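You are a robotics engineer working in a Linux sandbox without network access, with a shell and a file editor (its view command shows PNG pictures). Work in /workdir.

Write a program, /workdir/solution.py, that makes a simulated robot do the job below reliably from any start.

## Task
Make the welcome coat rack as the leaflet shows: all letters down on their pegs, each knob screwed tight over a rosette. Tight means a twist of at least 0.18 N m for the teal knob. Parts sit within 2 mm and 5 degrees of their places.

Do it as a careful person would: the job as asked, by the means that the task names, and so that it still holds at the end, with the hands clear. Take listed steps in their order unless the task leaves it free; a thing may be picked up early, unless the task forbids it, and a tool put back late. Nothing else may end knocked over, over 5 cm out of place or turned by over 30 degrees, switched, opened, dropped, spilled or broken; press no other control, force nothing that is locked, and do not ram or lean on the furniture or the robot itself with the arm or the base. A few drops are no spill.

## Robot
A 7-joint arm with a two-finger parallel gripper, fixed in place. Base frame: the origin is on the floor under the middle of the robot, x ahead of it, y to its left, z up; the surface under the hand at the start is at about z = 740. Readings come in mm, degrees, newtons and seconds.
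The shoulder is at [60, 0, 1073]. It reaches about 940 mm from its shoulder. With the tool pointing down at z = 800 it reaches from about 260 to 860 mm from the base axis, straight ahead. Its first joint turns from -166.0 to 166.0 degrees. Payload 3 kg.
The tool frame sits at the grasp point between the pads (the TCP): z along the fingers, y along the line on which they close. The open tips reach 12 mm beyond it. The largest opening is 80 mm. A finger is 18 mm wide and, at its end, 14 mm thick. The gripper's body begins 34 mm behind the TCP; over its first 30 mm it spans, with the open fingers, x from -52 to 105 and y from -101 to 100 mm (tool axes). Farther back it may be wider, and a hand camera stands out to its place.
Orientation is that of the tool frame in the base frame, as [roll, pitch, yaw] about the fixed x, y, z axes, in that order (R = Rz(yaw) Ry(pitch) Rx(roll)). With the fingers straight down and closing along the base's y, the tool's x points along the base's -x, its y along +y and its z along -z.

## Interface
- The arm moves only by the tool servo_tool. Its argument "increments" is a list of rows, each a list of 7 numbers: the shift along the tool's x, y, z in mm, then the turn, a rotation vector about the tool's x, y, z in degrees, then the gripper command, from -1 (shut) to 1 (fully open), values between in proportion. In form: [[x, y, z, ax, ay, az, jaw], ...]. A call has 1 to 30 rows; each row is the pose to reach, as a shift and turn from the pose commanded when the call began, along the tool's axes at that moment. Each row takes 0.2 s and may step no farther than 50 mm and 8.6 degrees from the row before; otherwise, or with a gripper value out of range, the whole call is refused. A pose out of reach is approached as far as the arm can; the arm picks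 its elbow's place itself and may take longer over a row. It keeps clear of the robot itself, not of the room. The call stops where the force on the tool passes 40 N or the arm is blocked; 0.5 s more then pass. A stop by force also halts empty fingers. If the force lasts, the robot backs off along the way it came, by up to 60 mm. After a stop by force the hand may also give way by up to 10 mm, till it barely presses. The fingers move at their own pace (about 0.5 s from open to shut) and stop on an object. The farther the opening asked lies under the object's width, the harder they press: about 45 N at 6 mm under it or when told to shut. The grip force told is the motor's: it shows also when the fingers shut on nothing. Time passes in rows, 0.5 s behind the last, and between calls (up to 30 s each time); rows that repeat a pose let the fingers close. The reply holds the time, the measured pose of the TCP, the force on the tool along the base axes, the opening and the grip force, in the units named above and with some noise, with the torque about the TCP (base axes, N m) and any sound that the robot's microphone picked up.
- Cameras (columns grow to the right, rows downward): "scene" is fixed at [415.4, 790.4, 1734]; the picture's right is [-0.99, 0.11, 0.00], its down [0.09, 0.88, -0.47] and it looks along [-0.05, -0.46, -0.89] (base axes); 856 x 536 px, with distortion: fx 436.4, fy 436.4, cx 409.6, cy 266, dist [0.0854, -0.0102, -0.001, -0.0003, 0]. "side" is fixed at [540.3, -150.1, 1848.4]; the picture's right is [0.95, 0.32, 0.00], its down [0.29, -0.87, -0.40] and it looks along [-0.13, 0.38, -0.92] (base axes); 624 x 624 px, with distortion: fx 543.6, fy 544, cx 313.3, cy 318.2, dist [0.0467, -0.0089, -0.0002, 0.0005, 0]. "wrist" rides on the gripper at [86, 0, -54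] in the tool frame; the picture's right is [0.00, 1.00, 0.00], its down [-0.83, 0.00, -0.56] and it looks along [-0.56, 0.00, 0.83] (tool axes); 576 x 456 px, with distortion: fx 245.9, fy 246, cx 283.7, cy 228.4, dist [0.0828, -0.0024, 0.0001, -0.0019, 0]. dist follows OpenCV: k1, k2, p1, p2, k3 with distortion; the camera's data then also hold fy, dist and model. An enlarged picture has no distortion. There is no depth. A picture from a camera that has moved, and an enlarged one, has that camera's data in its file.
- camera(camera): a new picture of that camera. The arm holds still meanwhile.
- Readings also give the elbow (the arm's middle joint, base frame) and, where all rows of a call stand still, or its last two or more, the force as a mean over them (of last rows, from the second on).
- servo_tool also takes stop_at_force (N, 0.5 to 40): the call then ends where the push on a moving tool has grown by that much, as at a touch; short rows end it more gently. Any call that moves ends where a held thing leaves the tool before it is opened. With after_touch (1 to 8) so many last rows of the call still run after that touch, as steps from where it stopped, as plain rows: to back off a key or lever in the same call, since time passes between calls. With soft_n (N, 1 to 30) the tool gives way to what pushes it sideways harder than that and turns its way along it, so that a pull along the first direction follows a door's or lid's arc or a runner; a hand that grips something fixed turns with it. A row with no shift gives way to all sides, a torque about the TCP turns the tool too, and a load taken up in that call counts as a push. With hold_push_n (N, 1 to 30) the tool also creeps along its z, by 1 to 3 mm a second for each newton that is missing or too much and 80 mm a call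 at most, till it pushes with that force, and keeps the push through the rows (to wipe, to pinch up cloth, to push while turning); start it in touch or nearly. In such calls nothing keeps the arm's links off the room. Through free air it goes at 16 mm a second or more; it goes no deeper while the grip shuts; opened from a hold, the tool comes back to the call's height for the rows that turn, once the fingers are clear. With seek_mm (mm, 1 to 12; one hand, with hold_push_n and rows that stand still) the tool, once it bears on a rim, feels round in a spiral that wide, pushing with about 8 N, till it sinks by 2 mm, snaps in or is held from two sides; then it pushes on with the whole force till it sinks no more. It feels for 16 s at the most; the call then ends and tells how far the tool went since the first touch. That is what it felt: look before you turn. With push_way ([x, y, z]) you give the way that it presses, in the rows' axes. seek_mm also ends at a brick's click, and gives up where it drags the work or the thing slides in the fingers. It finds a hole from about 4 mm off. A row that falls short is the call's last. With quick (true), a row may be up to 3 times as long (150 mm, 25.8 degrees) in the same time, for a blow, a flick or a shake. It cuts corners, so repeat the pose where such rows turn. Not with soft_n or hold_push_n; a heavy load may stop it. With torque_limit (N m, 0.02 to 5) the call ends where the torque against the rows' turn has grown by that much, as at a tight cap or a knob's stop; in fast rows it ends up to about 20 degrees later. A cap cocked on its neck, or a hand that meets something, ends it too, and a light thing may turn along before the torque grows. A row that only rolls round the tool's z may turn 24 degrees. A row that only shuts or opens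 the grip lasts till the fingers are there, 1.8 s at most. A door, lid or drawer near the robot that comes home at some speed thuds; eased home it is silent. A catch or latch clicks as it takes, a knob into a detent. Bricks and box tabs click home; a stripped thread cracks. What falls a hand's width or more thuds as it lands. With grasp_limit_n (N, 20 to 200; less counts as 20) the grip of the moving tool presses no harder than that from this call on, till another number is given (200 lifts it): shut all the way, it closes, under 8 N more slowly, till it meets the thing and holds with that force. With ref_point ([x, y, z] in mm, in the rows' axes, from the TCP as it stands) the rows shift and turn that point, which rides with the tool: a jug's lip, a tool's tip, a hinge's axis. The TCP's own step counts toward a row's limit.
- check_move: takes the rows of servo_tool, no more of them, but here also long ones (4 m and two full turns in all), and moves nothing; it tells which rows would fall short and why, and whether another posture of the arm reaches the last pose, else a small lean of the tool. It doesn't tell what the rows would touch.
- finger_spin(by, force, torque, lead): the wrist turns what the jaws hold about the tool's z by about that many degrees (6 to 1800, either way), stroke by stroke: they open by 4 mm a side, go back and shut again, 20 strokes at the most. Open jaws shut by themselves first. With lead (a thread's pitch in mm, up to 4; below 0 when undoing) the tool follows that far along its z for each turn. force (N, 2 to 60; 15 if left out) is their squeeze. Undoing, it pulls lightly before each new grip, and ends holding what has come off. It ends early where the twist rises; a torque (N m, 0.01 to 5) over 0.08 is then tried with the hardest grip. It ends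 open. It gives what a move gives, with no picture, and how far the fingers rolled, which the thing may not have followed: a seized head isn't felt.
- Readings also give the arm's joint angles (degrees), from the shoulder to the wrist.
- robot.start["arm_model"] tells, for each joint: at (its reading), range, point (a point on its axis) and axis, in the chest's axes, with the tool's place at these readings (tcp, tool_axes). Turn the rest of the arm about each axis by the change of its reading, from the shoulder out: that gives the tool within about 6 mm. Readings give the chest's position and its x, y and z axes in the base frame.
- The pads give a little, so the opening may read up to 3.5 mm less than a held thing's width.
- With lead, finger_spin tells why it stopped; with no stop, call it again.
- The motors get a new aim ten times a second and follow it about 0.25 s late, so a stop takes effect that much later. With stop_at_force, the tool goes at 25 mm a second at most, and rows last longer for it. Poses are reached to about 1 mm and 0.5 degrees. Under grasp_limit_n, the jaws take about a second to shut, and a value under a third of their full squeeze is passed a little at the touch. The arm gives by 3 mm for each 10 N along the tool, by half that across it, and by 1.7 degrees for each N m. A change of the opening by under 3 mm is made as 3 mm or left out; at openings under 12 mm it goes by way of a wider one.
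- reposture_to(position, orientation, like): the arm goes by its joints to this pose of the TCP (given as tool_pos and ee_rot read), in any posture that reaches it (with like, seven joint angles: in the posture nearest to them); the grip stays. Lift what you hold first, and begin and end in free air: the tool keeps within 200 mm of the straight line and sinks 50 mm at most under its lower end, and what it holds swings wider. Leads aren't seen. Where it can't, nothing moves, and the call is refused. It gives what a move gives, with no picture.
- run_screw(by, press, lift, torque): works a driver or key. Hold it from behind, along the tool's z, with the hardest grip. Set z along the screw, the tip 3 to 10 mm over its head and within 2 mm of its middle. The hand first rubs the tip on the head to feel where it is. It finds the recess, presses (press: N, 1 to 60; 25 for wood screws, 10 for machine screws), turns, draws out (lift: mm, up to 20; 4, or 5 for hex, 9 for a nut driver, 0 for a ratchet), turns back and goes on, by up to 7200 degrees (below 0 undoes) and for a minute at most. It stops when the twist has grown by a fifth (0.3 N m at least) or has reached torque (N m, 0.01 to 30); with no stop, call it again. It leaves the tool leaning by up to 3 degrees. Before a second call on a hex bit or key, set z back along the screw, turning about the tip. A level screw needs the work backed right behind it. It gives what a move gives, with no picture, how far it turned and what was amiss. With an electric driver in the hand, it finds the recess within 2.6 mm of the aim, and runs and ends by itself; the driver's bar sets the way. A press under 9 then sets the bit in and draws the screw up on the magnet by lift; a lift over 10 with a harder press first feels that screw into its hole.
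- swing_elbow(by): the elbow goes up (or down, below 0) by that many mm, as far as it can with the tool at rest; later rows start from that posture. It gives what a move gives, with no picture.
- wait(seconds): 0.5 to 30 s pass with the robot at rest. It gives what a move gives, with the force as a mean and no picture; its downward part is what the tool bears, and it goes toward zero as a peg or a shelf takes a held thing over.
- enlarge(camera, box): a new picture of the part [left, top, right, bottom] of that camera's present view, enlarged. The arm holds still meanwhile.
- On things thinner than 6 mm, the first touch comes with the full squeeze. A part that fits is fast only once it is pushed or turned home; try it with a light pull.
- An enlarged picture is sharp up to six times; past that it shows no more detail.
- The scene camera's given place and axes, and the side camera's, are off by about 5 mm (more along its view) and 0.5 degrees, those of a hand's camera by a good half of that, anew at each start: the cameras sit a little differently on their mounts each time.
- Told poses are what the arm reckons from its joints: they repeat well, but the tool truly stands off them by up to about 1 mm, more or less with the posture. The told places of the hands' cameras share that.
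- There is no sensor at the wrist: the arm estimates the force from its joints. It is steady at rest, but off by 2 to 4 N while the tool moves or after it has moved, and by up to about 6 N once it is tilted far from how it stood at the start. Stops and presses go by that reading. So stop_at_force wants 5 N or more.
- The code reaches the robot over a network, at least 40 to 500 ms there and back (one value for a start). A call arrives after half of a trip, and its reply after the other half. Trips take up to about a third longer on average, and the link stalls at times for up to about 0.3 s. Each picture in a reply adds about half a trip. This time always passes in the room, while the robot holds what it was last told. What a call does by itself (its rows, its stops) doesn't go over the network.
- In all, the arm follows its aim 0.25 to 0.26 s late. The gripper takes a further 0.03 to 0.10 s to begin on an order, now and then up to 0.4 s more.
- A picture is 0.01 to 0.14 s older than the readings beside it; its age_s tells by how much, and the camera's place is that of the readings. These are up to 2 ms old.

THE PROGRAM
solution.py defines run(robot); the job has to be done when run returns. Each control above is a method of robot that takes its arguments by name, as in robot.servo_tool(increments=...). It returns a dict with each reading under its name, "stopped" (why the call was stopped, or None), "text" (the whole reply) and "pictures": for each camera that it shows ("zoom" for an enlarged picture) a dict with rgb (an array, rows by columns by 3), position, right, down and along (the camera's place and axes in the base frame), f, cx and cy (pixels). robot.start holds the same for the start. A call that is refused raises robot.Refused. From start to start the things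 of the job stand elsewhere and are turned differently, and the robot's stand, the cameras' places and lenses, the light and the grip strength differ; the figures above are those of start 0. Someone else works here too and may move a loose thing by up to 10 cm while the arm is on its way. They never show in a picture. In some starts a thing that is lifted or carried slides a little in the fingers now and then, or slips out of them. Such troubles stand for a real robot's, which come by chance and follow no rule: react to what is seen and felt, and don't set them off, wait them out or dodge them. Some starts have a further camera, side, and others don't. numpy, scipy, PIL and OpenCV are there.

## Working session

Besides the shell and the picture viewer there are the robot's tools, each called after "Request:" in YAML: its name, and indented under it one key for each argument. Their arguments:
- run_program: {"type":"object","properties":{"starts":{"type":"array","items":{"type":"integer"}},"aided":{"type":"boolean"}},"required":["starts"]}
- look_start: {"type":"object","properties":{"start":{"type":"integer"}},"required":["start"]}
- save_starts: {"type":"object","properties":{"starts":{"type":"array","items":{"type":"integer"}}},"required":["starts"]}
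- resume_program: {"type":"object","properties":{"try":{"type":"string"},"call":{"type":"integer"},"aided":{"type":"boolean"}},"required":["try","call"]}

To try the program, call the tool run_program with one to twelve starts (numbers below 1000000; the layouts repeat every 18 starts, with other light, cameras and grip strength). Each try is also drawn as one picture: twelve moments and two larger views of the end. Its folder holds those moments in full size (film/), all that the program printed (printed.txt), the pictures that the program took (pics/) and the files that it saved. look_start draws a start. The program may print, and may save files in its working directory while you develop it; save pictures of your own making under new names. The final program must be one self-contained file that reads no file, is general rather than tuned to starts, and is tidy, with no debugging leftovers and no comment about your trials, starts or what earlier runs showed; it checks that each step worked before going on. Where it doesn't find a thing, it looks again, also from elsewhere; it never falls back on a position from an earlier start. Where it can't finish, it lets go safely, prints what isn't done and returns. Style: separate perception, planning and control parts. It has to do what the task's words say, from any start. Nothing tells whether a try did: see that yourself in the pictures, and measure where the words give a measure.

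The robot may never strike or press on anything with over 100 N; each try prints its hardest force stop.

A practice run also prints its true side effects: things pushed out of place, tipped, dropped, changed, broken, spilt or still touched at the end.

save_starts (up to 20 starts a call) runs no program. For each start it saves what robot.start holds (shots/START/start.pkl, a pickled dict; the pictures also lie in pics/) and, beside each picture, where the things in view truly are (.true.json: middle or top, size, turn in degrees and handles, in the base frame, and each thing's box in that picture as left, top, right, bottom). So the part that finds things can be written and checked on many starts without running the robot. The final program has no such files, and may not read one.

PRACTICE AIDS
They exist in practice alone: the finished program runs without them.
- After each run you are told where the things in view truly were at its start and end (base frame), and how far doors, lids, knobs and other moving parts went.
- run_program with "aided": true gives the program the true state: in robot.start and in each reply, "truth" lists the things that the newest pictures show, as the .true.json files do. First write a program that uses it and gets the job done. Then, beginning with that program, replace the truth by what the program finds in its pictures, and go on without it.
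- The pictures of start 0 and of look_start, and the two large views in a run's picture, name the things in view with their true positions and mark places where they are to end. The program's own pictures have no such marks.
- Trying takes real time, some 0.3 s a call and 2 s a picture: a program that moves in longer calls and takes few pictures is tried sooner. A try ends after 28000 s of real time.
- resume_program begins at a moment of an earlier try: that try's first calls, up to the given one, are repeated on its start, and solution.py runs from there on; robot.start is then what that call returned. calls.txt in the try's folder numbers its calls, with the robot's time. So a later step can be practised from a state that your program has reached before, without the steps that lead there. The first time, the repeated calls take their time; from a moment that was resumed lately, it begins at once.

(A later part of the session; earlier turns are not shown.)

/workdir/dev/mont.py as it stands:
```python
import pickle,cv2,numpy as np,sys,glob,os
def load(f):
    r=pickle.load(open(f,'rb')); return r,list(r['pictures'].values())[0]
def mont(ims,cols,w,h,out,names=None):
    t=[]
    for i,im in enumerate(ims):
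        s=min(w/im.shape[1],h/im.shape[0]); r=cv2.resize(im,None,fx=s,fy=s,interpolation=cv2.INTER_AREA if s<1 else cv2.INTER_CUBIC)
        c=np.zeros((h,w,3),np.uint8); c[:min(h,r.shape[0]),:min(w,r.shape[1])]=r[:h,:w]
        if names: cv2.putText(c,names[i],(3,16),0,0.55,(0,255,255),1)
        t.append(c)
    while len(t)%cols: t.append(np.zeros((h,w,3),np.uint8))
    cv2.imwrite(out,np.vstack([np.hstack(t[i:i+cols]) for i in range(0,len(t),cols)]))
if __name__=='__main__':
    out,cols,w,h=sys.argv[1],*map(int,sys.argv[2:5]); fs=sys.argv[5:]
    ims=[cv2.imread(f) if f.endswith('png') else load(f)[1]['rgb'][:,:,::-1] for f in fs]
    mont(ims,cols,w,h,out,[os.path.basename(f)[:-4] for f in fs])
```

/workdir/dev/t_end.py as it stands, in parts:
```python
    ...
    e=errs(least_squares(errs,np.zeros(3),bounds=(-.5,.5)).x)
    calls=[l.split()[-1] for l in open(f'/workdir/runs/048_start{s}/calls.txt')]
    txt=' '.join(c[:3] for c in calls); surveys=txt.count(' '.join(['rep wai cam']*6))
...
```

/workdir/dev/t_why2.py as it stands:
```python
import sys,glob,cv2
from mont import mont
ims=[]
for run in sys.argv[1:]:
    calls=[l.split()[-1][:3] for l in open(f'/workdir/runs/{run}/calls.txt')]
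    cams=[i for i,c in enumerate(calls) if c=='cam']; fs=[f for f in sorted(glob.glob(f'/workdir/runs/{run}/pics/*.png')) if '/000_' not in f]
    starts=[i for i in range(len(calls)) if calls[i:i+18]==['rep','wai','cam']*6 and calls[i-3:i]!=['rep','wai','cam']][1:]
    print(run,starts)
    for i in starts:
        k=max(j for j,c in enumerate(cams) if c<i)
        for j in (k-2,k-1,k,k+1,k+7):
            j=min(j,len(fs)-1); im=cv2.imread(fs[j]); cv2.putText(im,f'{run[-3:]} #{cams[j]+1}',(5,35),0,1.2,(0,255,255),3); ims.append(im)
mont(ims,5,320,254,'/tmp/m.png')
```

View /tmp/m.png

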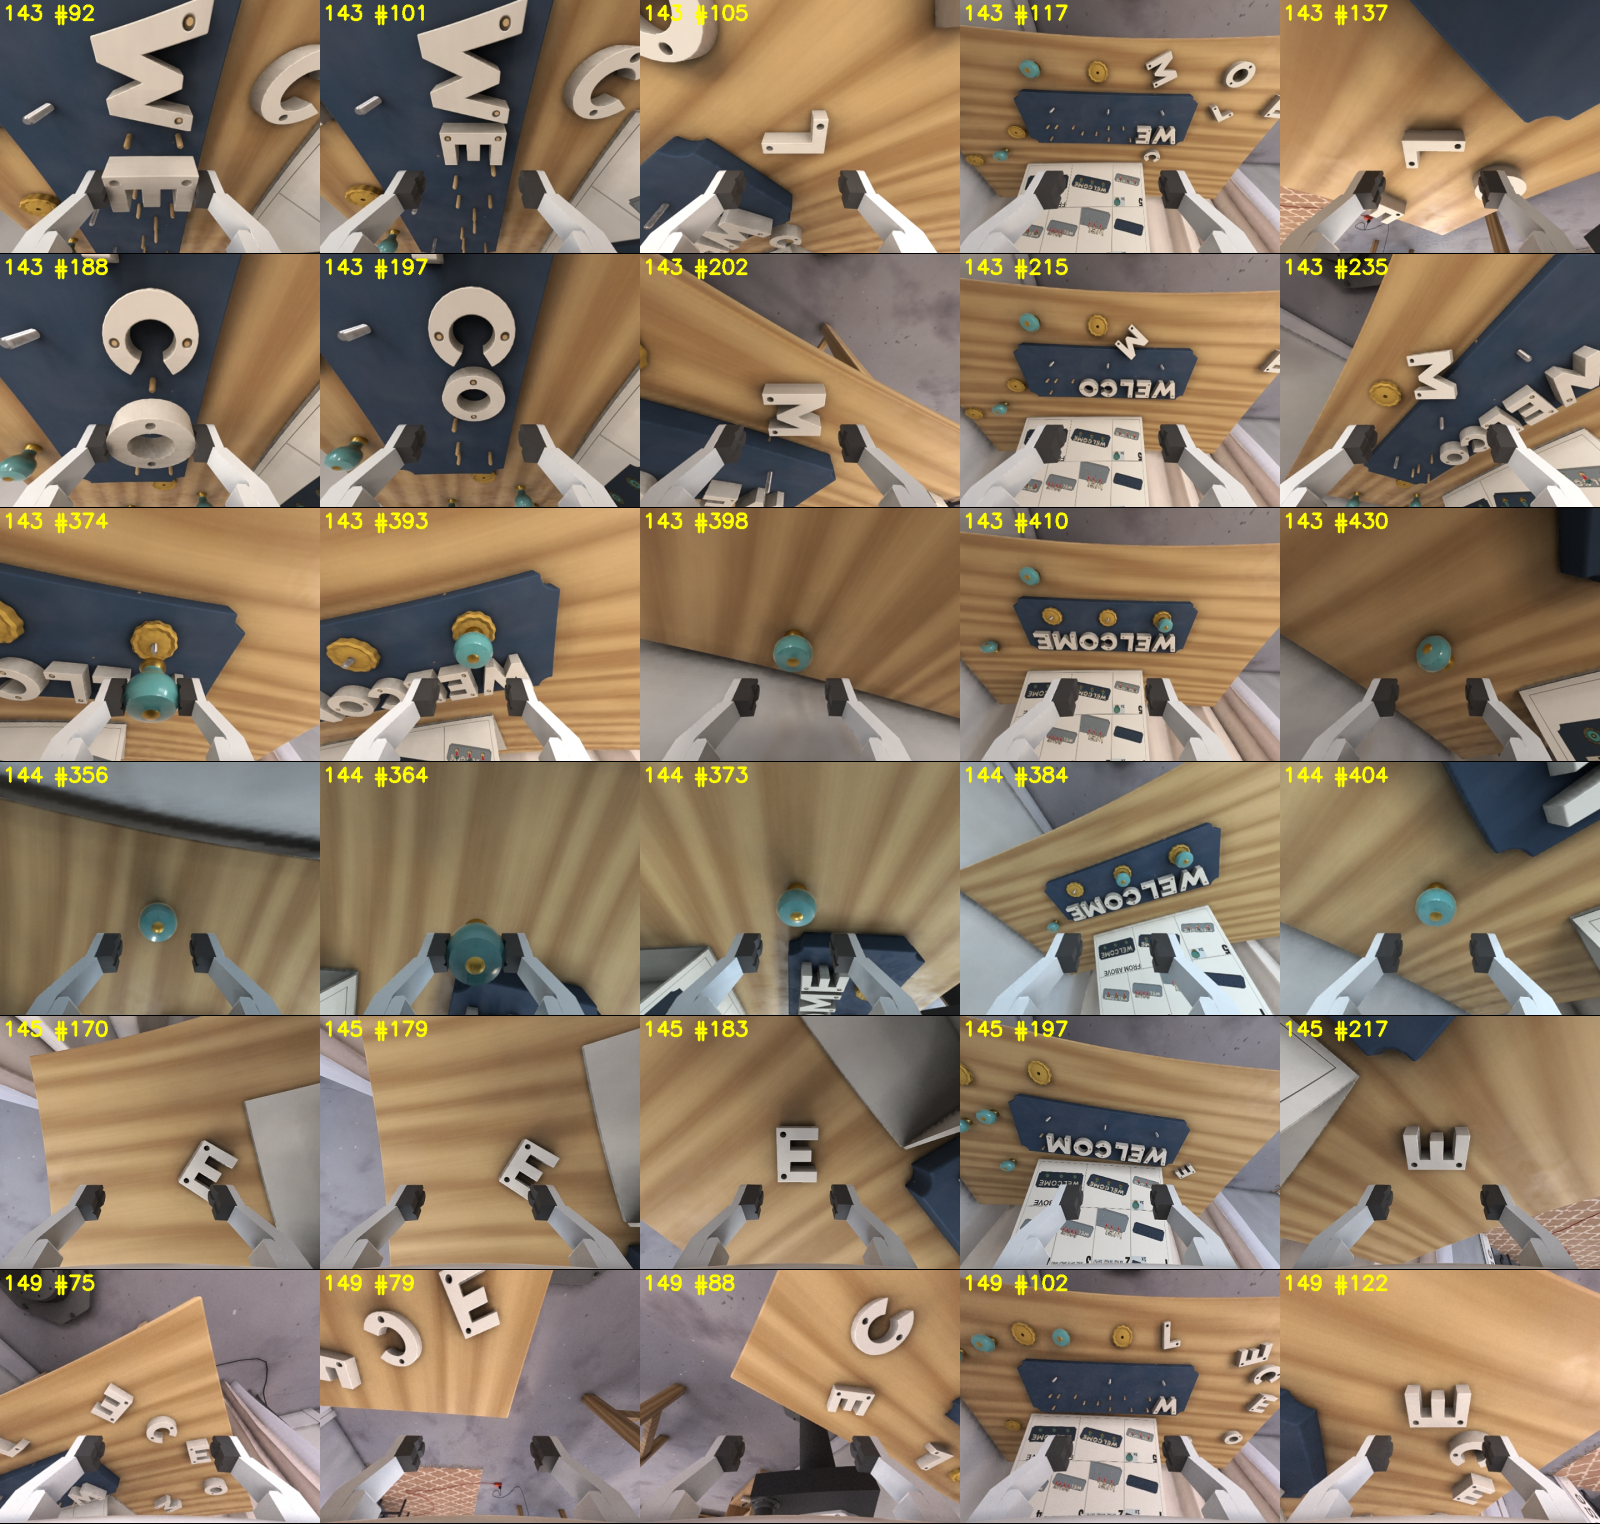

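Request:
run_program:
  starts: [151,152,153,154,155,156,157,158]

```text
start 151: the program ran to its end; ended at 1110 s after 379 calls; force stops 0; side effects: none; picture: runs/049_start151/film.png
truly, at the start (base frame, mm): blue plank middle [498.0, 373.0, 761.0], turned -39.0 degrees; wooden w letter middle [305.0, 602.0, 748.0], turned -34.0 degrees; wooden e letter middle [85.0, 602.0, 748.0], turned -106.0 degrees; wooden l letter middle [143.0, 492.0, 748.0], turned 138.0 degrees; wooden c letter middle [236.0, 710.0, 748.0], turned 179.0 degrees; wooden o letter middle [422.0, 757.0, 748.0], turned -131.0 degrees; wooden m letter middle [306.0, 343.0, 748.0], turned -36.0 degrees; wooden e letter middle [222.0, 568.0, 748.0], turned 19.0 degrees; gilt rosette middle [599.0, 59.0, 745.0], turned 169.0 degrees; gilt rosette middle [496.0, 139.0, 745.0], turned 146.0 degrees; gilt rosette middle [765.0, 222.0, 745.0], turned 75.0 degrees; teal knob middle [686.0, 12.0, 758.0], turned 88.0 degrees; teal knob middle [701.0, 111.0, 758.0], turned 88.0 degrees; teal knob middle [781.0, 325.0, 758.0], turned 25.0 degrees
truly, at the end (base frame, mm): blue plank middle [496.0, 371.0, 761.0], turned -39.0 degrees; wooden w letter middle [389.0, 506.0, 770.0], turned -39.0 degrees; wooden e letter middle [661.0, 283.0, 770.0], turned -39.0 degrees; wooden l letter middle [477.0, 434.0, 770.0], turned -39.0 degrees; wooden c letter middle [518.0, 401.0, 770.0], turned -39.0 degrees; wooden o letter middle [563.0, 363.0, 770.0], turned 141.0 degrees; wooden m letter middle [615.0, 321.0, 770.0], turned -40.0 degrees; wooden e letter middle [439.0, 465.0, 770.0], turned -39.0 degrees; gilt rosette middle [359.0, 432.0, 767.0], turned 111.0 degrees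; gilt rosette middle [583.0, 248.0, 767.0], turned 171.0 degrees; gilt rosette middle [471.0, 340.0, 767.0], turned 81.0 degrees; teal knob middle [471.0, 340.0, 790.0], turned 148.0 degrees; teal knob middle [359.0, 432.0, 790.0], turned 119.0 degrees; teal knob middle [583.0, 249.0, 790.0], turned 76.0 degrees; coat rack leaflet middle [663.0, 573.0, 873.0], turned -51.0 degrees
The coat rack is finished.

start 152: the program ran to its end; ended at 1267 s after 443 calls; force stops 0; side effects: none; picture: runs/049_start152/film.png
truly, at the start (base frame, mm): blue plank middle [389.0, 460.0, 761.0], turned -45.0 degrees; wooden w letter middle [218.0, 751.0, 748.0], turned -33.0 degrees; wooden e letter middle [111.0, 513.0, 748.0], turned -126.0 degrees; wooden l letter middle [148.0, 795.0, 748.0], turned -58.0 degrees; wooden c letter middle [-14.0, 661.0, 748.0], turned 58.0 degrees; wooden o letter middle [315.0, 778.0, 748.0], turned 116.0 degrees; wooden m letter middle [269.0, 386.0, 748.0], turned 107.0 degrees; wooden e letter middle [180.0, 657.0, 748.0], turned -129.0 degrees; gilt rosette middle [648.0, 226.0, 745.0], turned -145.0 degrees; gilt rosette middle [405.0, 246.0, 745.0], turned -78.0 degrees; gilt rosette middle [549.0, 485.0, 745.0], turned -170.0 degrees; teal knob middle [668.0, 315.0, 758.0], turned 119.0 degrees; teal knob middle [707.0, 169.0, 758.0], turned 87.0 degrees; teal knob middle [525.0, 199.0, 758.0], turned -170.0 degrees
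truly, at the end (base frame, mm): blue plank middle [390.0, 454.0, 761.0], turned -45.0 degrees; wooden w letter middle [297.0, 599.0, 770.0], turned -45.0 degrees; wooden e letter middle [343.0, 553.0, 770.0], turned -45.0 degrees; wooden l letter middle [377.0, 518.0, 770.0], turned -45.0 degrees; wooden c letter middle [414.0, 481.0, 770.0], turned -45.0 degrees; wooden o letter middle [455.0, 439.0, 770.0], turned 135.0 degrees; wooden m letter middle [502.0, 391.0, 770.0], turned -45.0 degrees; wooden e letter middle [544.0, 349.0, 770.0], turned -45.0 degrees; gilt rosette middle [259.0, 528.0, 767.0], turned -45.0 degrees; gilt rosette middle [463.0, 322.0, 767.0], turned -75.0 degrees; gilt rosette middle [361.0, 426.0, 767.0], turned -135.0 degrees; teal knob middle [259.0, 529.0, 790.0], turned 165.0 degrees; teal knob middle [463.0, 322.0, 790.0], turned 143.0 degrees; teal knob middle [361.0, 426.0, 790.0], turned -126.0 degrees; coat rack leaflet middle [588.0, 666.0, 873.0], turned -48.0 degrees
The coat rack is finished.

start 153: the program ran to its end; ended at 1161 s after 382 calls; force stops 0; side effects: none; picture: runs/049_start153/film.png
truly, at the start (base frame, mm): blue plank middle [445.0, 398.0, 761.0], turned -48.0 degrees; wooden w letter middle [245.0, 720.0, 748.0], turned -58.0 degrees; wooden e letter middle [180.0, 460.0, 748.0], turned -76.0 degrees; wooden l letter middle [170.0, 657.0, 748.0], turned 114.0 degrees; wooden c letter middle [409.0, 778.0, 748.0], turned -180.0 degrees; wooden o letter middle [219.0, 593.0, 748.0], turned 168.0 degrees; wooden m letter middle [238.0, 393.0, 748.0], turned 113.0 degrees; wooden e letter middle [330.0, 684.0, 748.0], turned 141.0 degrees; gilt rosette middle [698.0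, 44.0, 745.0], turned 153.0 degrees; gilt rosette middle [761.0, 286.0, 745.0], turned 42.0 degrees; gilt rosette middle [848.0, 203.0, 745.0], turned -90.0 degrees; teal knob middle [689.0, 337.0, 758.0], turned 141.0 degrees; teal knob middle [645.0, 124.0, 758.0], turned 138.0 degrees; teal knob middle [574.0, 482.0, 758.0], turned 165.0 degrees
truly, at the end (base frame, mm): blue plank middle [442.0, 396.0, 761.0], turned -48.0 degrees; wooden w letter middle [356.0, 545.0, 770.0], turned -48.0 degrees; wooden e letter middle [400.0, 497.0, 770.0], turned -48.0 degrees; wooden l letter middle [432.0, 461.0, 770.0], turned -48.0 degrees; wooden c letter middle [467.0, 422.0, 770.0], turned -48.0 degrees; wooden o letter middle [507.0, 379.0, 770.0], turned 132.0 degrees; wooden m letter middle [552.0, 329.0, 770.0], turned -48.0 degrees; wooden e letter middle [592.0, 285.0, 770.0], turned -48.0 degrees; gilt rosette middle [315.0, 477.0, 767.0], turned -78.0 degrees; gilt rosette middle [413.0, 369.0, 767.0], turned 72.0 degrees; gilt rosette middle [510.0, 262.0, 767.0], turned -48.0 degrees; teal knob middle [510.0, 262.0, 790.0], turned 124.0 degrees; teal knob middle [315.0, 477.0, 790.0], turned -178.0 degrees; teal knob middle [412.0, 370.0, 790.0], turned 139.0 degrees; coat rack leaflet middle [663.0, 599.0, 873.0], turned -46.0 degrees
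The coat rack is finished.

start 154: the program ran to its end; ended at 1146 s after 391 calls; force stops 0; side effects: none; picture: runs/049_start154/film.png
truly, at the start (base frame, mm): blue plank middle [557.0, -68.0, 761.0], turned -90.0 degrees; wooden w letter middle [693.0, 243.0, 748.0], turned 154.0 degrees; wooden e letter middle [466.0, 361.0, 748.0], turned -8.0 degrees; wooden l letter middle [481.0, 245.0, 748.0], turned 133.0 degrees; wooden c letter middle [793.0, 353.0, 748.0], turned -6.0 degrees; wooden o letter middle [837.0, 217.0, 748.0], turned 107.0 degrees; wooden m letter middle [412.0, -26.0, 748.0], turned -130.0 degrees; wooden e letter middle [557.0, 330.0, 748.0], turned 27.0 degrees; gilt rosette middle [539.0, -365.0, 745.0], turned -62.0 degrees; gilt rosette middle [392.0, -128.0, 745.0], turned 98.0 degrees; gilt rosette middle [456.0, -359.0, 745.0], turned 45.0 degrees; teal knob middle [429.0, -268.0, 758.0], turned 116.0 degrees; teal knob middle [698.0, -151.0, 758.0], turned -18.0 degrees; teal knob middle [699.0, -370.0, 758.0], turned -166.0 degrees
truly, at the end (base frame, mm): blue plank middle [556.0, -70.0, 761.0], turned -90.0 degrees; wooden w letter middle [593.0, 98.0, 770.0], turned -90.0 degrees; wooden e letter middle [593.0, 33.0, 770.0], turned -90.0 degrees; wooden l letter middle [593.0, -15.0, 770.0], turned -90.0 degrees; wooden c letter middle [592.0, -68.0, 770.0], turned -90.0 degrees; wooden o letter middle [592.0, -127.0, 770.0], turned 90.0 degrees; wooden m letter middle [592.0, -194.0, 770.0], turned -90.0 degrees; wooden e letter middle [592.0, -253.0, 770.0], turned -90.0 degrees; gilt rosette middle [516.0, 75.0, 767.0], turned -120.0 degrees; gilt rosette middle [516.0, -215.0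, 767.0], turned 120.0 degrees; gilt rosette middle [516.0, -70.0, 767.0], turned 60.0 degrees; teal knob middle [516.0, -215.0, 790.0], turned 107.0 degrees; teal knob middle [516.0, -70.0, 790.0], turned -25.0 degrees; teal knob middle [517.0, 75.0, 790.0], turned -147.0 degrees; coat rack leaflet middle [847.0, -58.0, 873.0], turned -93.0 degrees
The coat rack is finished.

start 155: the program ran to its end; ended at 1138 s after 372 calls; force stops 0; side effects: none; picture: runs/049_start155/film.png
truly, at the start (base frame, mm): blue plank middle [536.0, 85.0, 761.0], turned -89.0 degrees; wooden w letter middle [499.0, 466.0, 748.0], turned 29.0 degrees; wooden e letter middle [340.0, 417.0, 748.0], turned -3.0 degrees; wooden l letter middle [378.0, 584.0, 748.0], turned 95.0 degrees; wooden c letter middle [595.0, 524.0, 748.0], turned -20.0 degrees; wooden o letter middle [463.0, 565.0, 748.0], turned 69.0 degrees; wooden m letter middle [380.0, 146.0, 748.0], turned 35.0 degrees; wooden e letter middle [369.0, 260.0, 748.0], turned 109.0 degrees; gilt rosette middle [472.0, -226.0, 745.0], turned 80.0 degrees; gilt rosette middle [367.0, -211.0, 745.0], turned 154.0 degrees; gilt rosette middle [392.0, -16.0, 745.0], turned 128.0 degrees; teal knob middle [559.0, -250.0, 758.0], turned 136.0 degrees; teal knob middle [749.0, -240.0, 758.0], turned -52.0 degrees; teal knob middle [780.0, -107.0, 758.0], turned 55.0 degrees
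truly, at the end (base frame, mm): blue plank middle [534.0, 84.0, 761.0], turned -89.0 degrees; wooden w letter middle [568.0, 253.0, 770.0], turned -89.0 degrees; wooden e letter middle [569.0, 188.0, 770.0], turned -89.0 degrees; wooden l letter middle [570.0, 140.0, 770.0], turned -89.0 degrees; wooden c letter middle [571.0, 87.0, 770.0], turned -89.0 degrees; wooden o letter middle [572.0, 28.0, 770.0], turned 91.0 degrees; wooden m letter middle [573.0, -39.0, 770.0], turned -89.0 degrees; wooden e letter middle [573.0, -99.0, 770.0], turned -89.0 degrees; gilt rosette middle [492.0, 228.0, 767.0], turned -179.0 degrees; gilt rosette middle [494.0, 83.0, 767.0], turned -149.0 degrees; gilt rosette middle [496.0, -62.0, 767.0], turned 121.0 degrees; teal knob middle [494.0, 83.0, 790.0], turned -170.0 degrees; teal knob middle [492.0, 228.0, 790.0], turned 2.0 degrees; teal knob middle [496.0, -62.0, 790.0], turned -43.0 degrees; coat rack leaflet middle [763.0, 183.0, 873.0], turned -96.0 degrees
The coat rack is finished.

start 156: the program ran to its end; ended at 1181 s after 400 calls; force stops 0; side effects: none; picture: runs/049_start156/film.png
truly, at the start (base frame, mm): blue plank middle [550.0, 0.0, 761.0], turned -90.0 degrees; wooden w letter middle [780.0, 419.0, 748.0], turned -58.0 degrees; wooden e letter middle [496.0, 383.0, 748.0], turned -104.0 degrees; wooden l letter middle [476.0, 287.0, 748.0], turned -30.0 degrees; wooden c letter middle [590.0, 405.0, 748.0], turned -177.0 degrees; wooden o letter middle [619.0, 314.0, 748.0], turned -116.0 degrees; wooden m letter middle [406.0, 182.0, 748.0], turned 151.0 degrees; wooden e letter middle [840.0, 204.0, 748.0], turned -124.0 degrees; gilt rosette middle [685.0, -173.0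, 745.0], turned 51.0 degrees; gilt rosette middle [449.0, -324.0, 745.0], turned 143.0 degrees; gilt rosette middle [544.0, -341.0, 745.0], turned 172.0 degrees; teal knob middle [587.0, -439.0, 758.0], turned -89.0 degrees; teal knob middle [613.0, -369.0, 758.0], turned 138.0 degrees; teal knob middle [720.0, -416.0, 758.0], turned -90.0 degrees
truly, at the end (base frame, mm): blue plank middle [549.0, -1.0, 761.0], turned -90.0 degrees; wooden w letter middle [585.0, 168.0, 770.0], turned -90.0 degrees; wooden e letter middle [585.0, 102.0, 770.0], turned -90.0 degrees; wooden l letter middle [585.0, 54.0, 770.0], turned -90.0 degrees; wooden c letter middle [586.0, 1.0, 770.0], turned -90.0 degrees; wooden o letter middle [586.0, -58.0, 770.0], turned -90.0 degrees; wooden m letter middle [585.0, -125.0, 770.0], turned -90.0 degrees; wooden e letter middle [586.0, -184.0, 770.0], turned -90.0 degrees; gilt rosette middle [509.0, -1.0, 767.0], turned 60.0 degrees; gilt rosette middle [509.0, 144.0, 767.0], turned 91.0 degrees; gilt rosette middle [510.0, -146.0, 767.0], turned -150.0 degrees; teal knob middle [510.0, -146.0, 790.0], turned -29.0 degrees; teal knob middle [509.0, 144.0, 790.0], turned -167.0 degrees; teal knob middle [509.0, -1.0, 790.0], turned -42.0 degrees; coat rack leaflet middle [833.0, -77.0, 873.0], turned -90.0 degrees
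The coat rack is finished.

start 157: the program ran to its end; ended at 1169 s after 397 calls; force stops 0; side effects: none; picture: runs/049_start157/film.png
truly, at the start (base frame, mm): blue plank middle [418.0, 364.0, 761.0], turned -45.0 degrees; wooden w letter middle [385.0, 758.0, 748.0], turned 106.0 degrees; wooden e letter middle [112.0, 457.0, 748.0], turned -100.0 degrees; wooden l letter middle [170.0, 528.0, 748.0], turned 105.0 degrees; wooden c letter middle [180.0, 797.0, 748.0], turned 14.0 degrees; wooden o letter middle [207.0, 659.0, 748.0], turned -78.0 degrees; wooden m letter middle [262.0, 334.0, 748.0], turned 44.0 degrees; wooden e letter middle [257.0, 760.0, 748.0], turned 120.0 degrees; gilt rosette middle [794.0, 200.0, 745.0], turned -100.0 degrees; gilt rosette middle [765.0, 354.0, 745.0], turned 57.0 degrees; gilt rosette middle [348.0, 232.0, 745.0], turned -80.0 degrees; teal knob middle [587.0, 62.0, 758.0], turned 6.0 degrees; teal knob middle [666.0, 133.0, 758.0], turned -20.0 degrees; teal knob middle [434.0, 121.0, 758.0], turned -72.0 degrees
truly, at the end (base frame, mm): blue plank middle [416.0, 362.0, 761.0], turned -45.0 degrees; wooden w letter middle [323.0, 507.0, 770.0], turned -45.0 degrees; wooden e letter middle [369.0, 461.0, 770.0], turned -45.0 degrees; wooden l letter middle [403.0, 427.0, 770.0], turned -45.0 degrees; wooden c letter middle [440.0, 389.0, 770.0], turned -45.0 degrees; wooden o letter middle [482.0, 348.0, 770.0], turned -45.0 degrees; wooden m letter middle [529.0, 300.0, 770.0], turned -45.0 degrees; wooden e letter middle [572.0, 258.0, 770.0], turned -45.0 degrees; gilt rosette middle [285.0, 436.0, 767.0], turned 15.0 degrees; gilt rosette middle [491.0, 231.0, 767.0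], turned 134.0 degrees; gilt rosette middle [388.0, 334.0, 767.0], turned -75.0 degrees; teal knob middle [285.0, 436.0, 790.0], turned 67.0 degrees; teal knob middle [388.0, 334.0, 790.0], turned -3.0 degrees; teal knob middle [490.0, 231.0, 790.0], turned -47.0 degrees; coat rack leaflet middle [599.0, 565.0, 873.0], turned -43.0 degrees
The coat rack is finished.

start 158: the program ran to its end; ended at 1144 s after 395 calls; force stops 1, the hardest at 40 N; side effects: none; picture: runs/049_start158/film.png
truly, at the start (base frame, mm): blue plank middle [530.0, 248.0, 761.0], turned -45.0 degrees; wooden w letter middle [336.0, 536.0, 748.0], turned 30.0 degrees; wooden e letter middle [302.0, 293.0, 748.0], turned -151.0 degrees; wooden l letter middle [409.0, 677.0, 748.0], turned -45.0 degrees; wooden c letter middle [477.0, 589.0, 748.0], turned 45.0 degrees; wooden o letter middle [180.0, 472.0, 748.0], turned -107.0 degrees; wooden m letter middle [217.0, 368.0, 748.0], turned 41.0 degrees; wooden e letter middle [301.0, 447.0, 748.0], turned -152.0 degrees; gilt rosette middle [561.0, 24.0, 745.0], turned -100.0 degrees; gilt rosette middle [791.0, 106.0, 745.0], turned 28.0 degrees; gilt rosette middle [604.0, 367.0, 745.0], turned -2.0 degrees; teal knob middle [670.0, -31.0, 758.0], turned 6.0 degrees; teal knob middle [696.0, -125.0, 758.0], turned 48.0 degrees; teal knob middle [722.0, 266.0, 758.0], turned -86.0 degrees
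truly, at the end (base frame, mm): blue plank middle [527.0, 246.0, 761.0], turned -45.0 degrees; wooden w letter middle [434.0, 391.0, 770.0], turned -45.0 degrees; wooden e letter middle [682.0, 142.0, 770.0], turned -45.0 degrees; wooden l letter middle [514.0, 310.0, 770.0], turned -45.0 degrees; wooden c letter middle [551.0, 273.0, 770.0], turned -45.0 degrees; wooden o letter middle [593.0, 232.0, 770.0], turned 135.0 degrees; wooden m letter middle [640.0, 184.0, 770.0], turned -45.0 degrees; wooden e letter middle [480.0, 345.0, 770.0], turned -45.0 degrees; gilt rosette middle [601.0, 115.0, 767.0], turned -105.0 degrees; gilt rosette middle [397.0, 320.0, 767.0], turned -45.0 degrees; gilt rosette middle [499.0, 217.0, 767.0], turned -16.0 degrees; teal knob middle [396.0, 320.0, 790.0], turned 61.0 degrees; teal knob middle [601.0, 115.0, 790.0], turned -45.0 degrees; teal knob middle [499.0, 218.0, 790.0], turned -103.0 degrees; coat rack leaflet middle [795.0, 401.0, 873.0], turned -45.0 degrees
The coat rack is finished.
```

```bash
cd /workdir; cmp solution.py dev/final_v5.py && cmp solution.py runs/049_start158/solution.py && cmp solution.py runs/048_start141/solution.py && echo "solution.py is the tested file"; cd dev; python3 - <<'EOF'
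s=open('t_end.py').read()
i=s.index('R={'); j=s.index('seats=[')
R='''R={151:((496,371,-39),[(389,506,-39),(439,465,-39),(477,434,-39),(518,401,-39),(563,363,141),(615,321,-40),(661,283,-39)],[(359,432),(583,248),(471,340),(471,340),(359,432),(583,249)]),
152:((390,454,-45),[(297,599,-45),(343,553,-45),(377,518,-45),(414,481,-45),(455,439,135),(502,391,-45),(544,349,-45)],[(259,528),(463,322),(361,426),(259,529),(463,322),(361,426)]),
153:((442,396,-48),[(356,545,-48),(400,497,-48),(432,461,-48),(467,422,-48),(507,379,132),(552,329,-48),(592,285,-48)],[(315,477),(413,369),(510,262),(510,262),(315,477),(412,370)]),
154:((556,-70,-90),[(593,98,-90),(593,33,-90),(593,-15,-90),(592,-68,-90),(592,-127,90),(592,-194,-90),(592,-253,-90)],[(516,75),(516,-215),(516,-70),(516,-215),(516,-70),(517,75)]),
155:((534,84,-89),[(568,253,-89),(569,188,-89),(570,140,-89),(571,87,-89),(572,28,91),(573,-39,-89),(573,-99,-89)],[(492,228),(494,83),(496,-62),(494,83),(492,228),(496,-62)]),
156:((549,-1,-90),[(585,168,-90),(585,102,-90),(585,54,-90),(586,1,-90),(586,-58,-90),(585,-125,-90),(586,-184,-90)],[(509,-1),(509,144),(510,-146),(510,-146),(509,144),(509,-1)]),
157:((416,362,-45),[(323,507,-45),(369,461,-45),(403,427,-45),(440,389,-45),(482,348,-45),(529,300,-45),(572,258,-45)],[(285,436),(491,231),(388,334),(285,436),(388,334),(490,231)]),
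158:((527,246,-45),[(434,391,-45),(480,345,-45),(514,310,-45),(551,273,-45),(593,232,135),(640,184,-45),(682,142,-45)],[(601,115),(397,320),(499,217),(396,320),(601,115),(499,218)])}
'''
open('t_end2.py','w').write((s[:i]+R+s[j:]).replace('048_start','049_start'))
EOF
python3 t_end2.py; awk 'NF>4' ../runs/049_start158/calls.txt | head; awk '{printf "%s:%s:%s ", $1,int($2),substr($4,1,3)} NR%20==0{print ""}' ../runs/049_start158/calls.txt
```

```text
solution.py is the tested file
151 worst place 1.5 mm worst turn 1 surveys 1 spins 15 pictures 54
152 worst place 0.9 mm worst turn 0 surveys 2 spins 15 pictures 68
153 worst place 1.2 mm worst turn 0 surveys 1 spins 15 pictures 56
154 worst place 1.4 mm worst turn 0 surveys 1 spins 15 pictures 56
155 worst place 1.6 mm worst turn 0 surveys 1 spins 15 pictures 54
156 worst place 1.5 mm worst turn 0 surveys 1 spins 15 pictures 56
157 worst place 1.1 mm worst turn 0 surveys 1 spins 15 pictures 58
158 worst place 1.1 mm worst turn 0 surveys 2 spins 16 pictures 62
1:1:ser 2:2:rep 3:3:wai 4:3:cam 5:4:wai 6:5:cam 7:7:rep 8:8:wai 9:8:cam 10:11:ser 11:12:wai 12:12:cam 13:14:ser 14:15:wai 15:15:cam 16:18:ser 17:20:wai 18:20:cam 19:26:ser 20:27:wai 
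21:27:cam 22:30:rep 23:31:wai 24:31:cam 25:34:rep 26:35:wai 27:35:cam 28:37:rep 29:38:wai 30:38:cam 31:40:rep 32:41:wai 33:41:cam 34:43:rep 35:44:wai 36:44:cam 37:47:rep 38:48:wai 39:48:cam 40:66:rep 
41:69:ser 42:70:ser 43:71:ser 44:73:wai 45:73:cam 46:74:ser 47:76:ser 48:78:ser 49:79:ser 50:81:ser 51:84:ser 52:85:ser 53:86:wai 54:86:cam 55:87:ser 56:89:ser 57:90:ser 58:91:ser 59:96:ser 60:97:ser 
61:99:ser 62:100:wai 63:100:cam 64:103:ser 65:104:ser 66:105:wai 67:105:cam 68:106:ser 69:109:ser 70:110:ser 71:112:ser 72:114:ser 73:119:ser 74:120:ser 75:121:wai 76:121:cam 77:123:ser 78:124:ser 79:125:ser 80:126:ser 
81:131:ser 82:132:ser 83:133:ser 84:135:wai 85:135:cam 86:138:ser 87:139:ser 88:140:wai 89:140:cam 90:141:ser 91:143:ser 92:145:ser 93:147:ser 94:149:ser 95:153:ser 96:154:ser 97:155:wai 98:155:cam 99:157:ser 100:158:ser 
101:159:ser 102:161:ser 103:165:ser 104:166:ser 105:168:ser 106:169:wai 107:169:cam 108:173:ser 109:174:ser 110:175:wai 111:175:cam 112:177:ser 113:179:ser 114:180:ser 115:182:ser 116:184:ser 117:188:ser 118:189:ser 119:190:wai 120:190:cam 
121:192:ser 122:196:ser 123:198:ser 124:199:ser 125:200:wai 126:200:cam 127:206:ser 128:207:ser 129:208:wai 130:208:cam 131:210:ser 132:212:ser 133:214:ser 134:216:ser 135:218:ser 136:223:ser 137:224:ser 138:225:wai 139:225:cam 140:227:ser 
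141:228:ser 142:229:ser 143:231:ser 144:235:ser 145:237:ser 146:238:ser 147:239:wai 148:239:cam 149:243:ser 150:244:ser 151:245:wai 152:245:cam 153:247:ser 154:249:ser 155:250:ser 156:252:ser 157:255:ser 158:260:ser 159:261:ser 160:262:wai 
161:262:cam 162:263:ser 163:268:ser 164:269:ser 165:271:ser 166:272:wai 167:272:cam 168:276:ser 169:277:ser 170:278:wai 171:278:cam 172:279:ser 173:282:ser 174:283:ser 175:285:ser 176:287:ser 177:293:ser 178:294:ser 179:295:wai 180:296:cam 
181:297:ser 182:298:ser 183:302:ser 184:304:ser 185:305:ser 186:307:wai 187:307:cam 188:308:ser 189:309:ser 190:311:wai 191:311:cam 192:312:ser 193:314:ser 194:316:ser 195:317:ser 196:319:ser 197:324:ser 198:325:wai 199:325:cam 200:327:ser 
201:332:ser 202:334:ser 203:335:ser 204:336:wai 205:336:cam 206:338:ser 207:340:ser 208:341:ser 209:342:wai 210:342:cam 211:343:ser 212:346:ser 213:347:ser 214:349:ser 215:350:ser 216:352:ser 217:353:wai 218:354:cam 219:355:ser 220:356:ser 
221:357:ser 222:359:ser 223:364:ser 224:365:ser 225:367:ser 226:368:wai 227:368:cam 228:370:ser 229:372:ser 230:373:ser 231:374:wai 232:374:cam 233:375:ser 234:377:ser 235:379:ser 236:381:ser 237:382:ser 238:384:ser 239:385:wai 240:385:cam 
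241:387:ser 242:388:ser 243:389:ser 244:390:ser 245:396:ser 246:397:ser 247:399:ser 248:400:wai 249:400:cam 250:403:ser 251:404:ser 252:405:ser 253:406:wai 254:406:cam 255:407:ser 256:410:ser 257:411:ser 258:413:ser 259:414:ser 260:418:ser 
261:420:ser 262:421:wai 263:421:cam 264:423:ser 265:425:ser 266:476:fin 267:477:ser 268:529:fin 269:530:ser 270:531:ser 271:583:fin 272:584:ser 273:586:ser 274:587:ser 275:599:fin 276:611:fin 277:613:ser 278:614:ser 279:615:wai 280:615:cam 
281:619:ser 282:620:ser 283:621:wai 284:621:cam 285:623:ser 286:625:ser 287:626:ser 288:628:ser 289:629:ser 290:632:ser 291:633:wai 292:633:cam 293:635:ser 294:636:ser 295:637:ser 296:639:ser 297:641:ser 298:692:fin 299:693:ser 300:694:ser 
301:696:ser 302:697:ser 303:748:fin 304:749:ser 305:750:ser 306:751:ser 307:752:ser 308:804:fin 309:805:ser 310:806:ser 311:807:ser 312:809:ser 313:819:fin 314:821:ser 315:823:ser 316:824:ser 317:825:ser 318:826:rep 319:827:rep 320:829:wai 
321:829:cam 322:832:rep 323:833:wai 324:833:cam 325:835:rep 326:836:wai 327:836:cam 328:838:rep 329:839:wai 330:839:cam 331:841:rep 332:842:wai 333:842:cam 334:844:rep 335:845:wai 336:845:cam 337:865:rep 338:866:ser 339:867:ser 340:868:wai 
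341:868:cam 342:873:ser 343:874:ser 344:875:wai 345:875:cam 346:879:ser 347:881:wai 348:881:cam 349:889:ser 350:890:ser 351:891:wai 352:891:cam 353:892:ser 354:895:ser 355:896:ser 356:909:fin 357:922:fin 358:923:ser 359:925:ser 360:926:wai 
361:926:cam 362:930:ser 363:931:ser 364:932:wai 365:933:cam 366:934:ser 367:936:ser 368:938:ser 369:940:ser 370:941:ser 371:944:ser 372:946:ser 373:947:wai 374:947:cam 375:949:ser 376:951:ser 377:1002:fin 378:1003:ser 379:1004:ser 380:1055:fin 
381:1056:ser 382:1057:ser 383:1059:ser 384:1060:ser 385:1111:fin 386:1112:ser 387:1124:fin 388:1135:fin 389:1137:ser 390:1138:ser 391:1139:wai 392:1140:cam 393:1141:ser 394:1143:ser 395:1144:rep 
```

View /workdir/runs/049_start158/film.png

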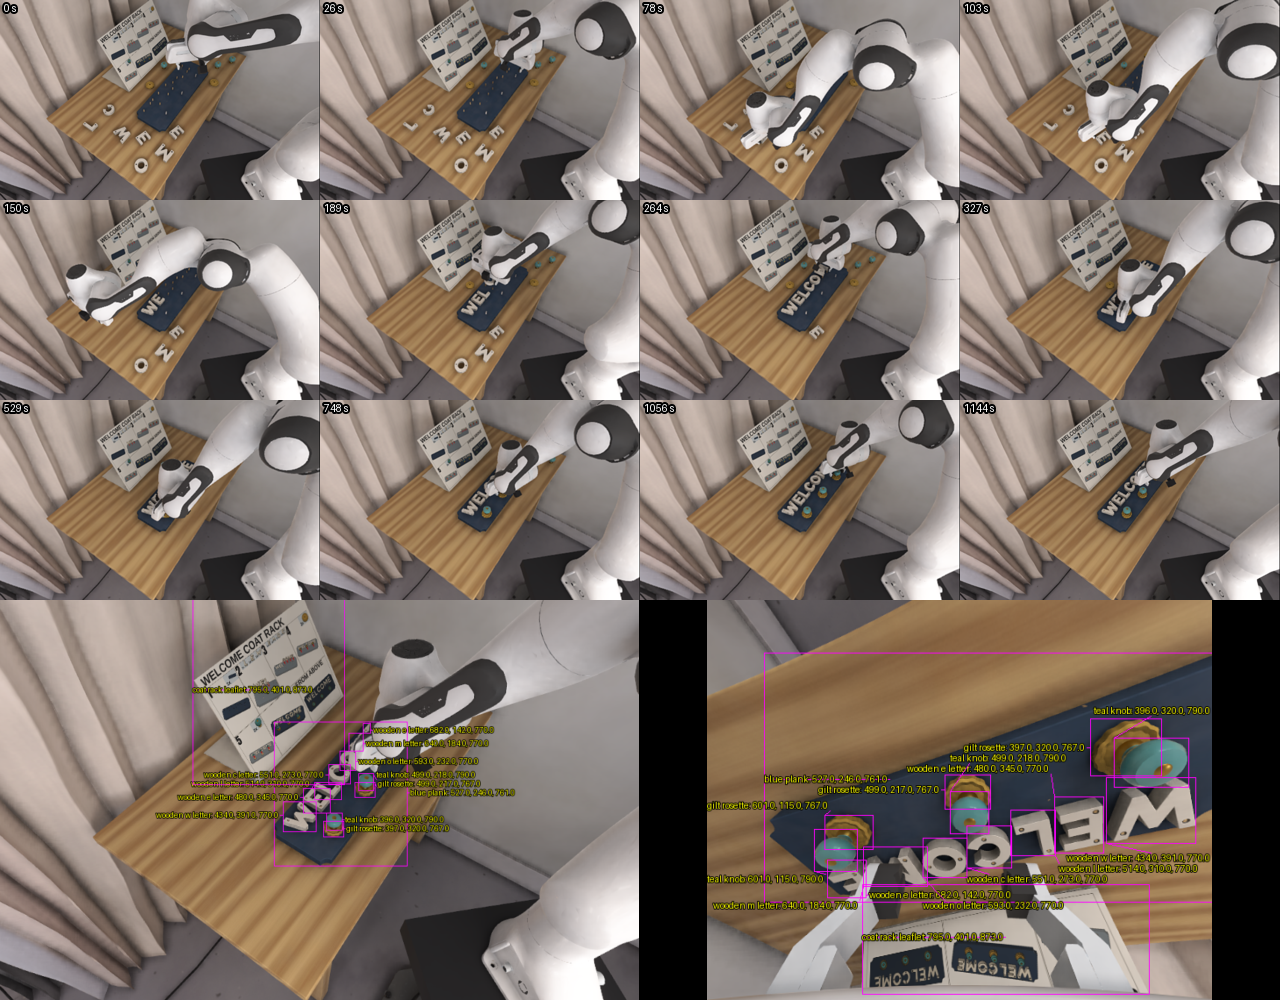

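```bash
cd /workdir && cmp solution.py dev/final_v5.py && echo same && python3 -m py_compile solution.py && wc -l solution.py && grep -nE "open\(|truth|pickle|np\.load|imread|imwrite" solution.py; ls -d */ | head -30; cd dev && timeout 120 python3 t_why2.py 049_start152
```

```text
same
2001 solution.py
__pycache__/
dev/
pics/
runs/
shots/
src/
start0/
049_start152 [125]
```

View /tmp/m.png

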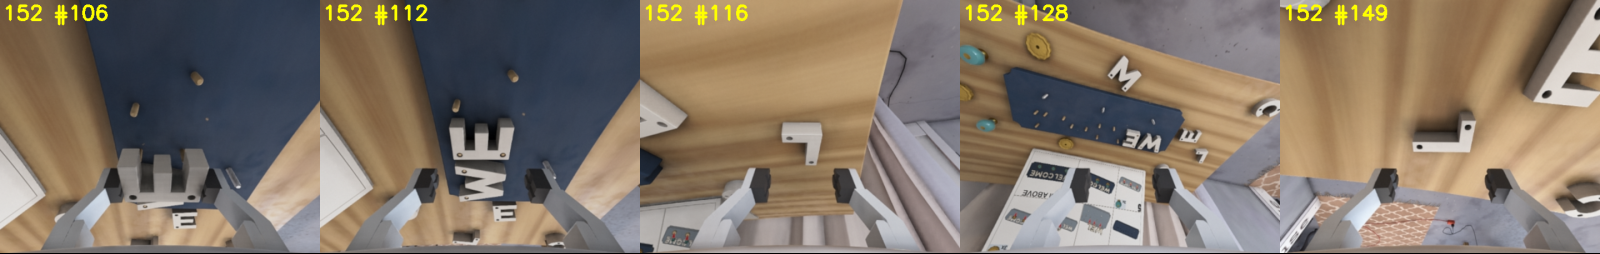

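```bash
cd /workdir/runs && d=$(ls -d *049*152* 2>/dev/null | head -1); echo $d; cat $d/printed.txt | head -40; sed -n 112,132p $d/calls.txt | cut -c1-220
```

```text
049_start152
The coat rack is finished.
112 208.1 s camera
113 215.6 s servo_tool
114 216.7 s servo_tool
115 217.8 s wait
116 218.0 s camera
117 219.3 s servo_tool
118 221.8 s servo_tool
119 223.2 s servo_tool
120 225.0 s servo_tool
121 226.4 s servo_tool
122 228.1 s servo_tool
123 229.5 s servo_tool
124 232.3 s servo_tool
125 234.3 s reposture_to
126 235.8 s reposture_to
127 236.9 s wait
128 237.1 s camera
129 239.8 s reposture_to
130 241.0 s wait
131 241.1 s camera
132 243.4 s reposture_to
```

```bash
cd /workdir/runs/049_start152 && ls; ls pics | sed -n 1,200p | grep -E "^(11[0-9]|12[0-9]|14[0-9]|15[0-9])" | head -30; sed -n 132,165p calls.txt; grep -n "def pick\|def grasp\|def take\|def fetch\|def fit_letter\|def place_letter\|class " /workdir/solution.py
```

```text
calls.txt
film
film.png
pics
printed.txt
solution.py
114_wrist.json
114_wrist.png
118_wrist.json
118_wrist.png
129_wrist.json
129_wrist.png
141_wrist.json
141_wrist.png
154_wrist.json
154_wrist.png
157_wrist.json
157_wrist.png
132 243.4 s reposture_to
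133 244.5 s wait
134 244.7 s camera
135 246.8 s reposture_to
136 248.0 s wait
137 248.1 s camera
138 249.9 s reposture_to
139 251.1 s wait
140 251.2 s camera
141 253.1 s reposture_to
142 254.2 s wait
143 254.4 s camera
144 272.6 s reposture_to
145 275.4 s servo_tool
146 276.6 s servo_tool
147 278.1 s servo_tool
148 279.2 s wait
149 279.4 s camera
150 280.8 s servo_tool
151 283.2 s servo_tool
152 284.6 s servo_tool
153 286.7 s servo_tool
154 289.1 s servo_tool
155 292.8 s servo_tool
156 293.9 s servo_tool
157 295.0 s wait
158 295.2 s camera
159 296.6 s servo_tool
160 297.8 s servo_tool
161 302.4 s servo_tool
162 303.8 s servo_tool
163 305.5 s servo_tool
164 306.6 s wait
165 306.8 s camera
128:class Solid:
162:class Cluster:
186:class Slab:
230:class Turned:
248:class Line:
261:class Shape:
363:class Part:
381:class Seat:
421:class Rack:
488:class View:
552:class Fit:
652:class Overhead:
722:class Table:
1030:class Grip:
1144:class Bench:
1203:class Transfer:
1212:    def pick_pose(self):
1221:class Planner:
1449:class Setback(Exception):
1453:class Shortfall(Setback):
1457:class Arm:
1584:class Pilot:
1613:class Scout:
1761:class Job:
1890:    def take(self, part):
```

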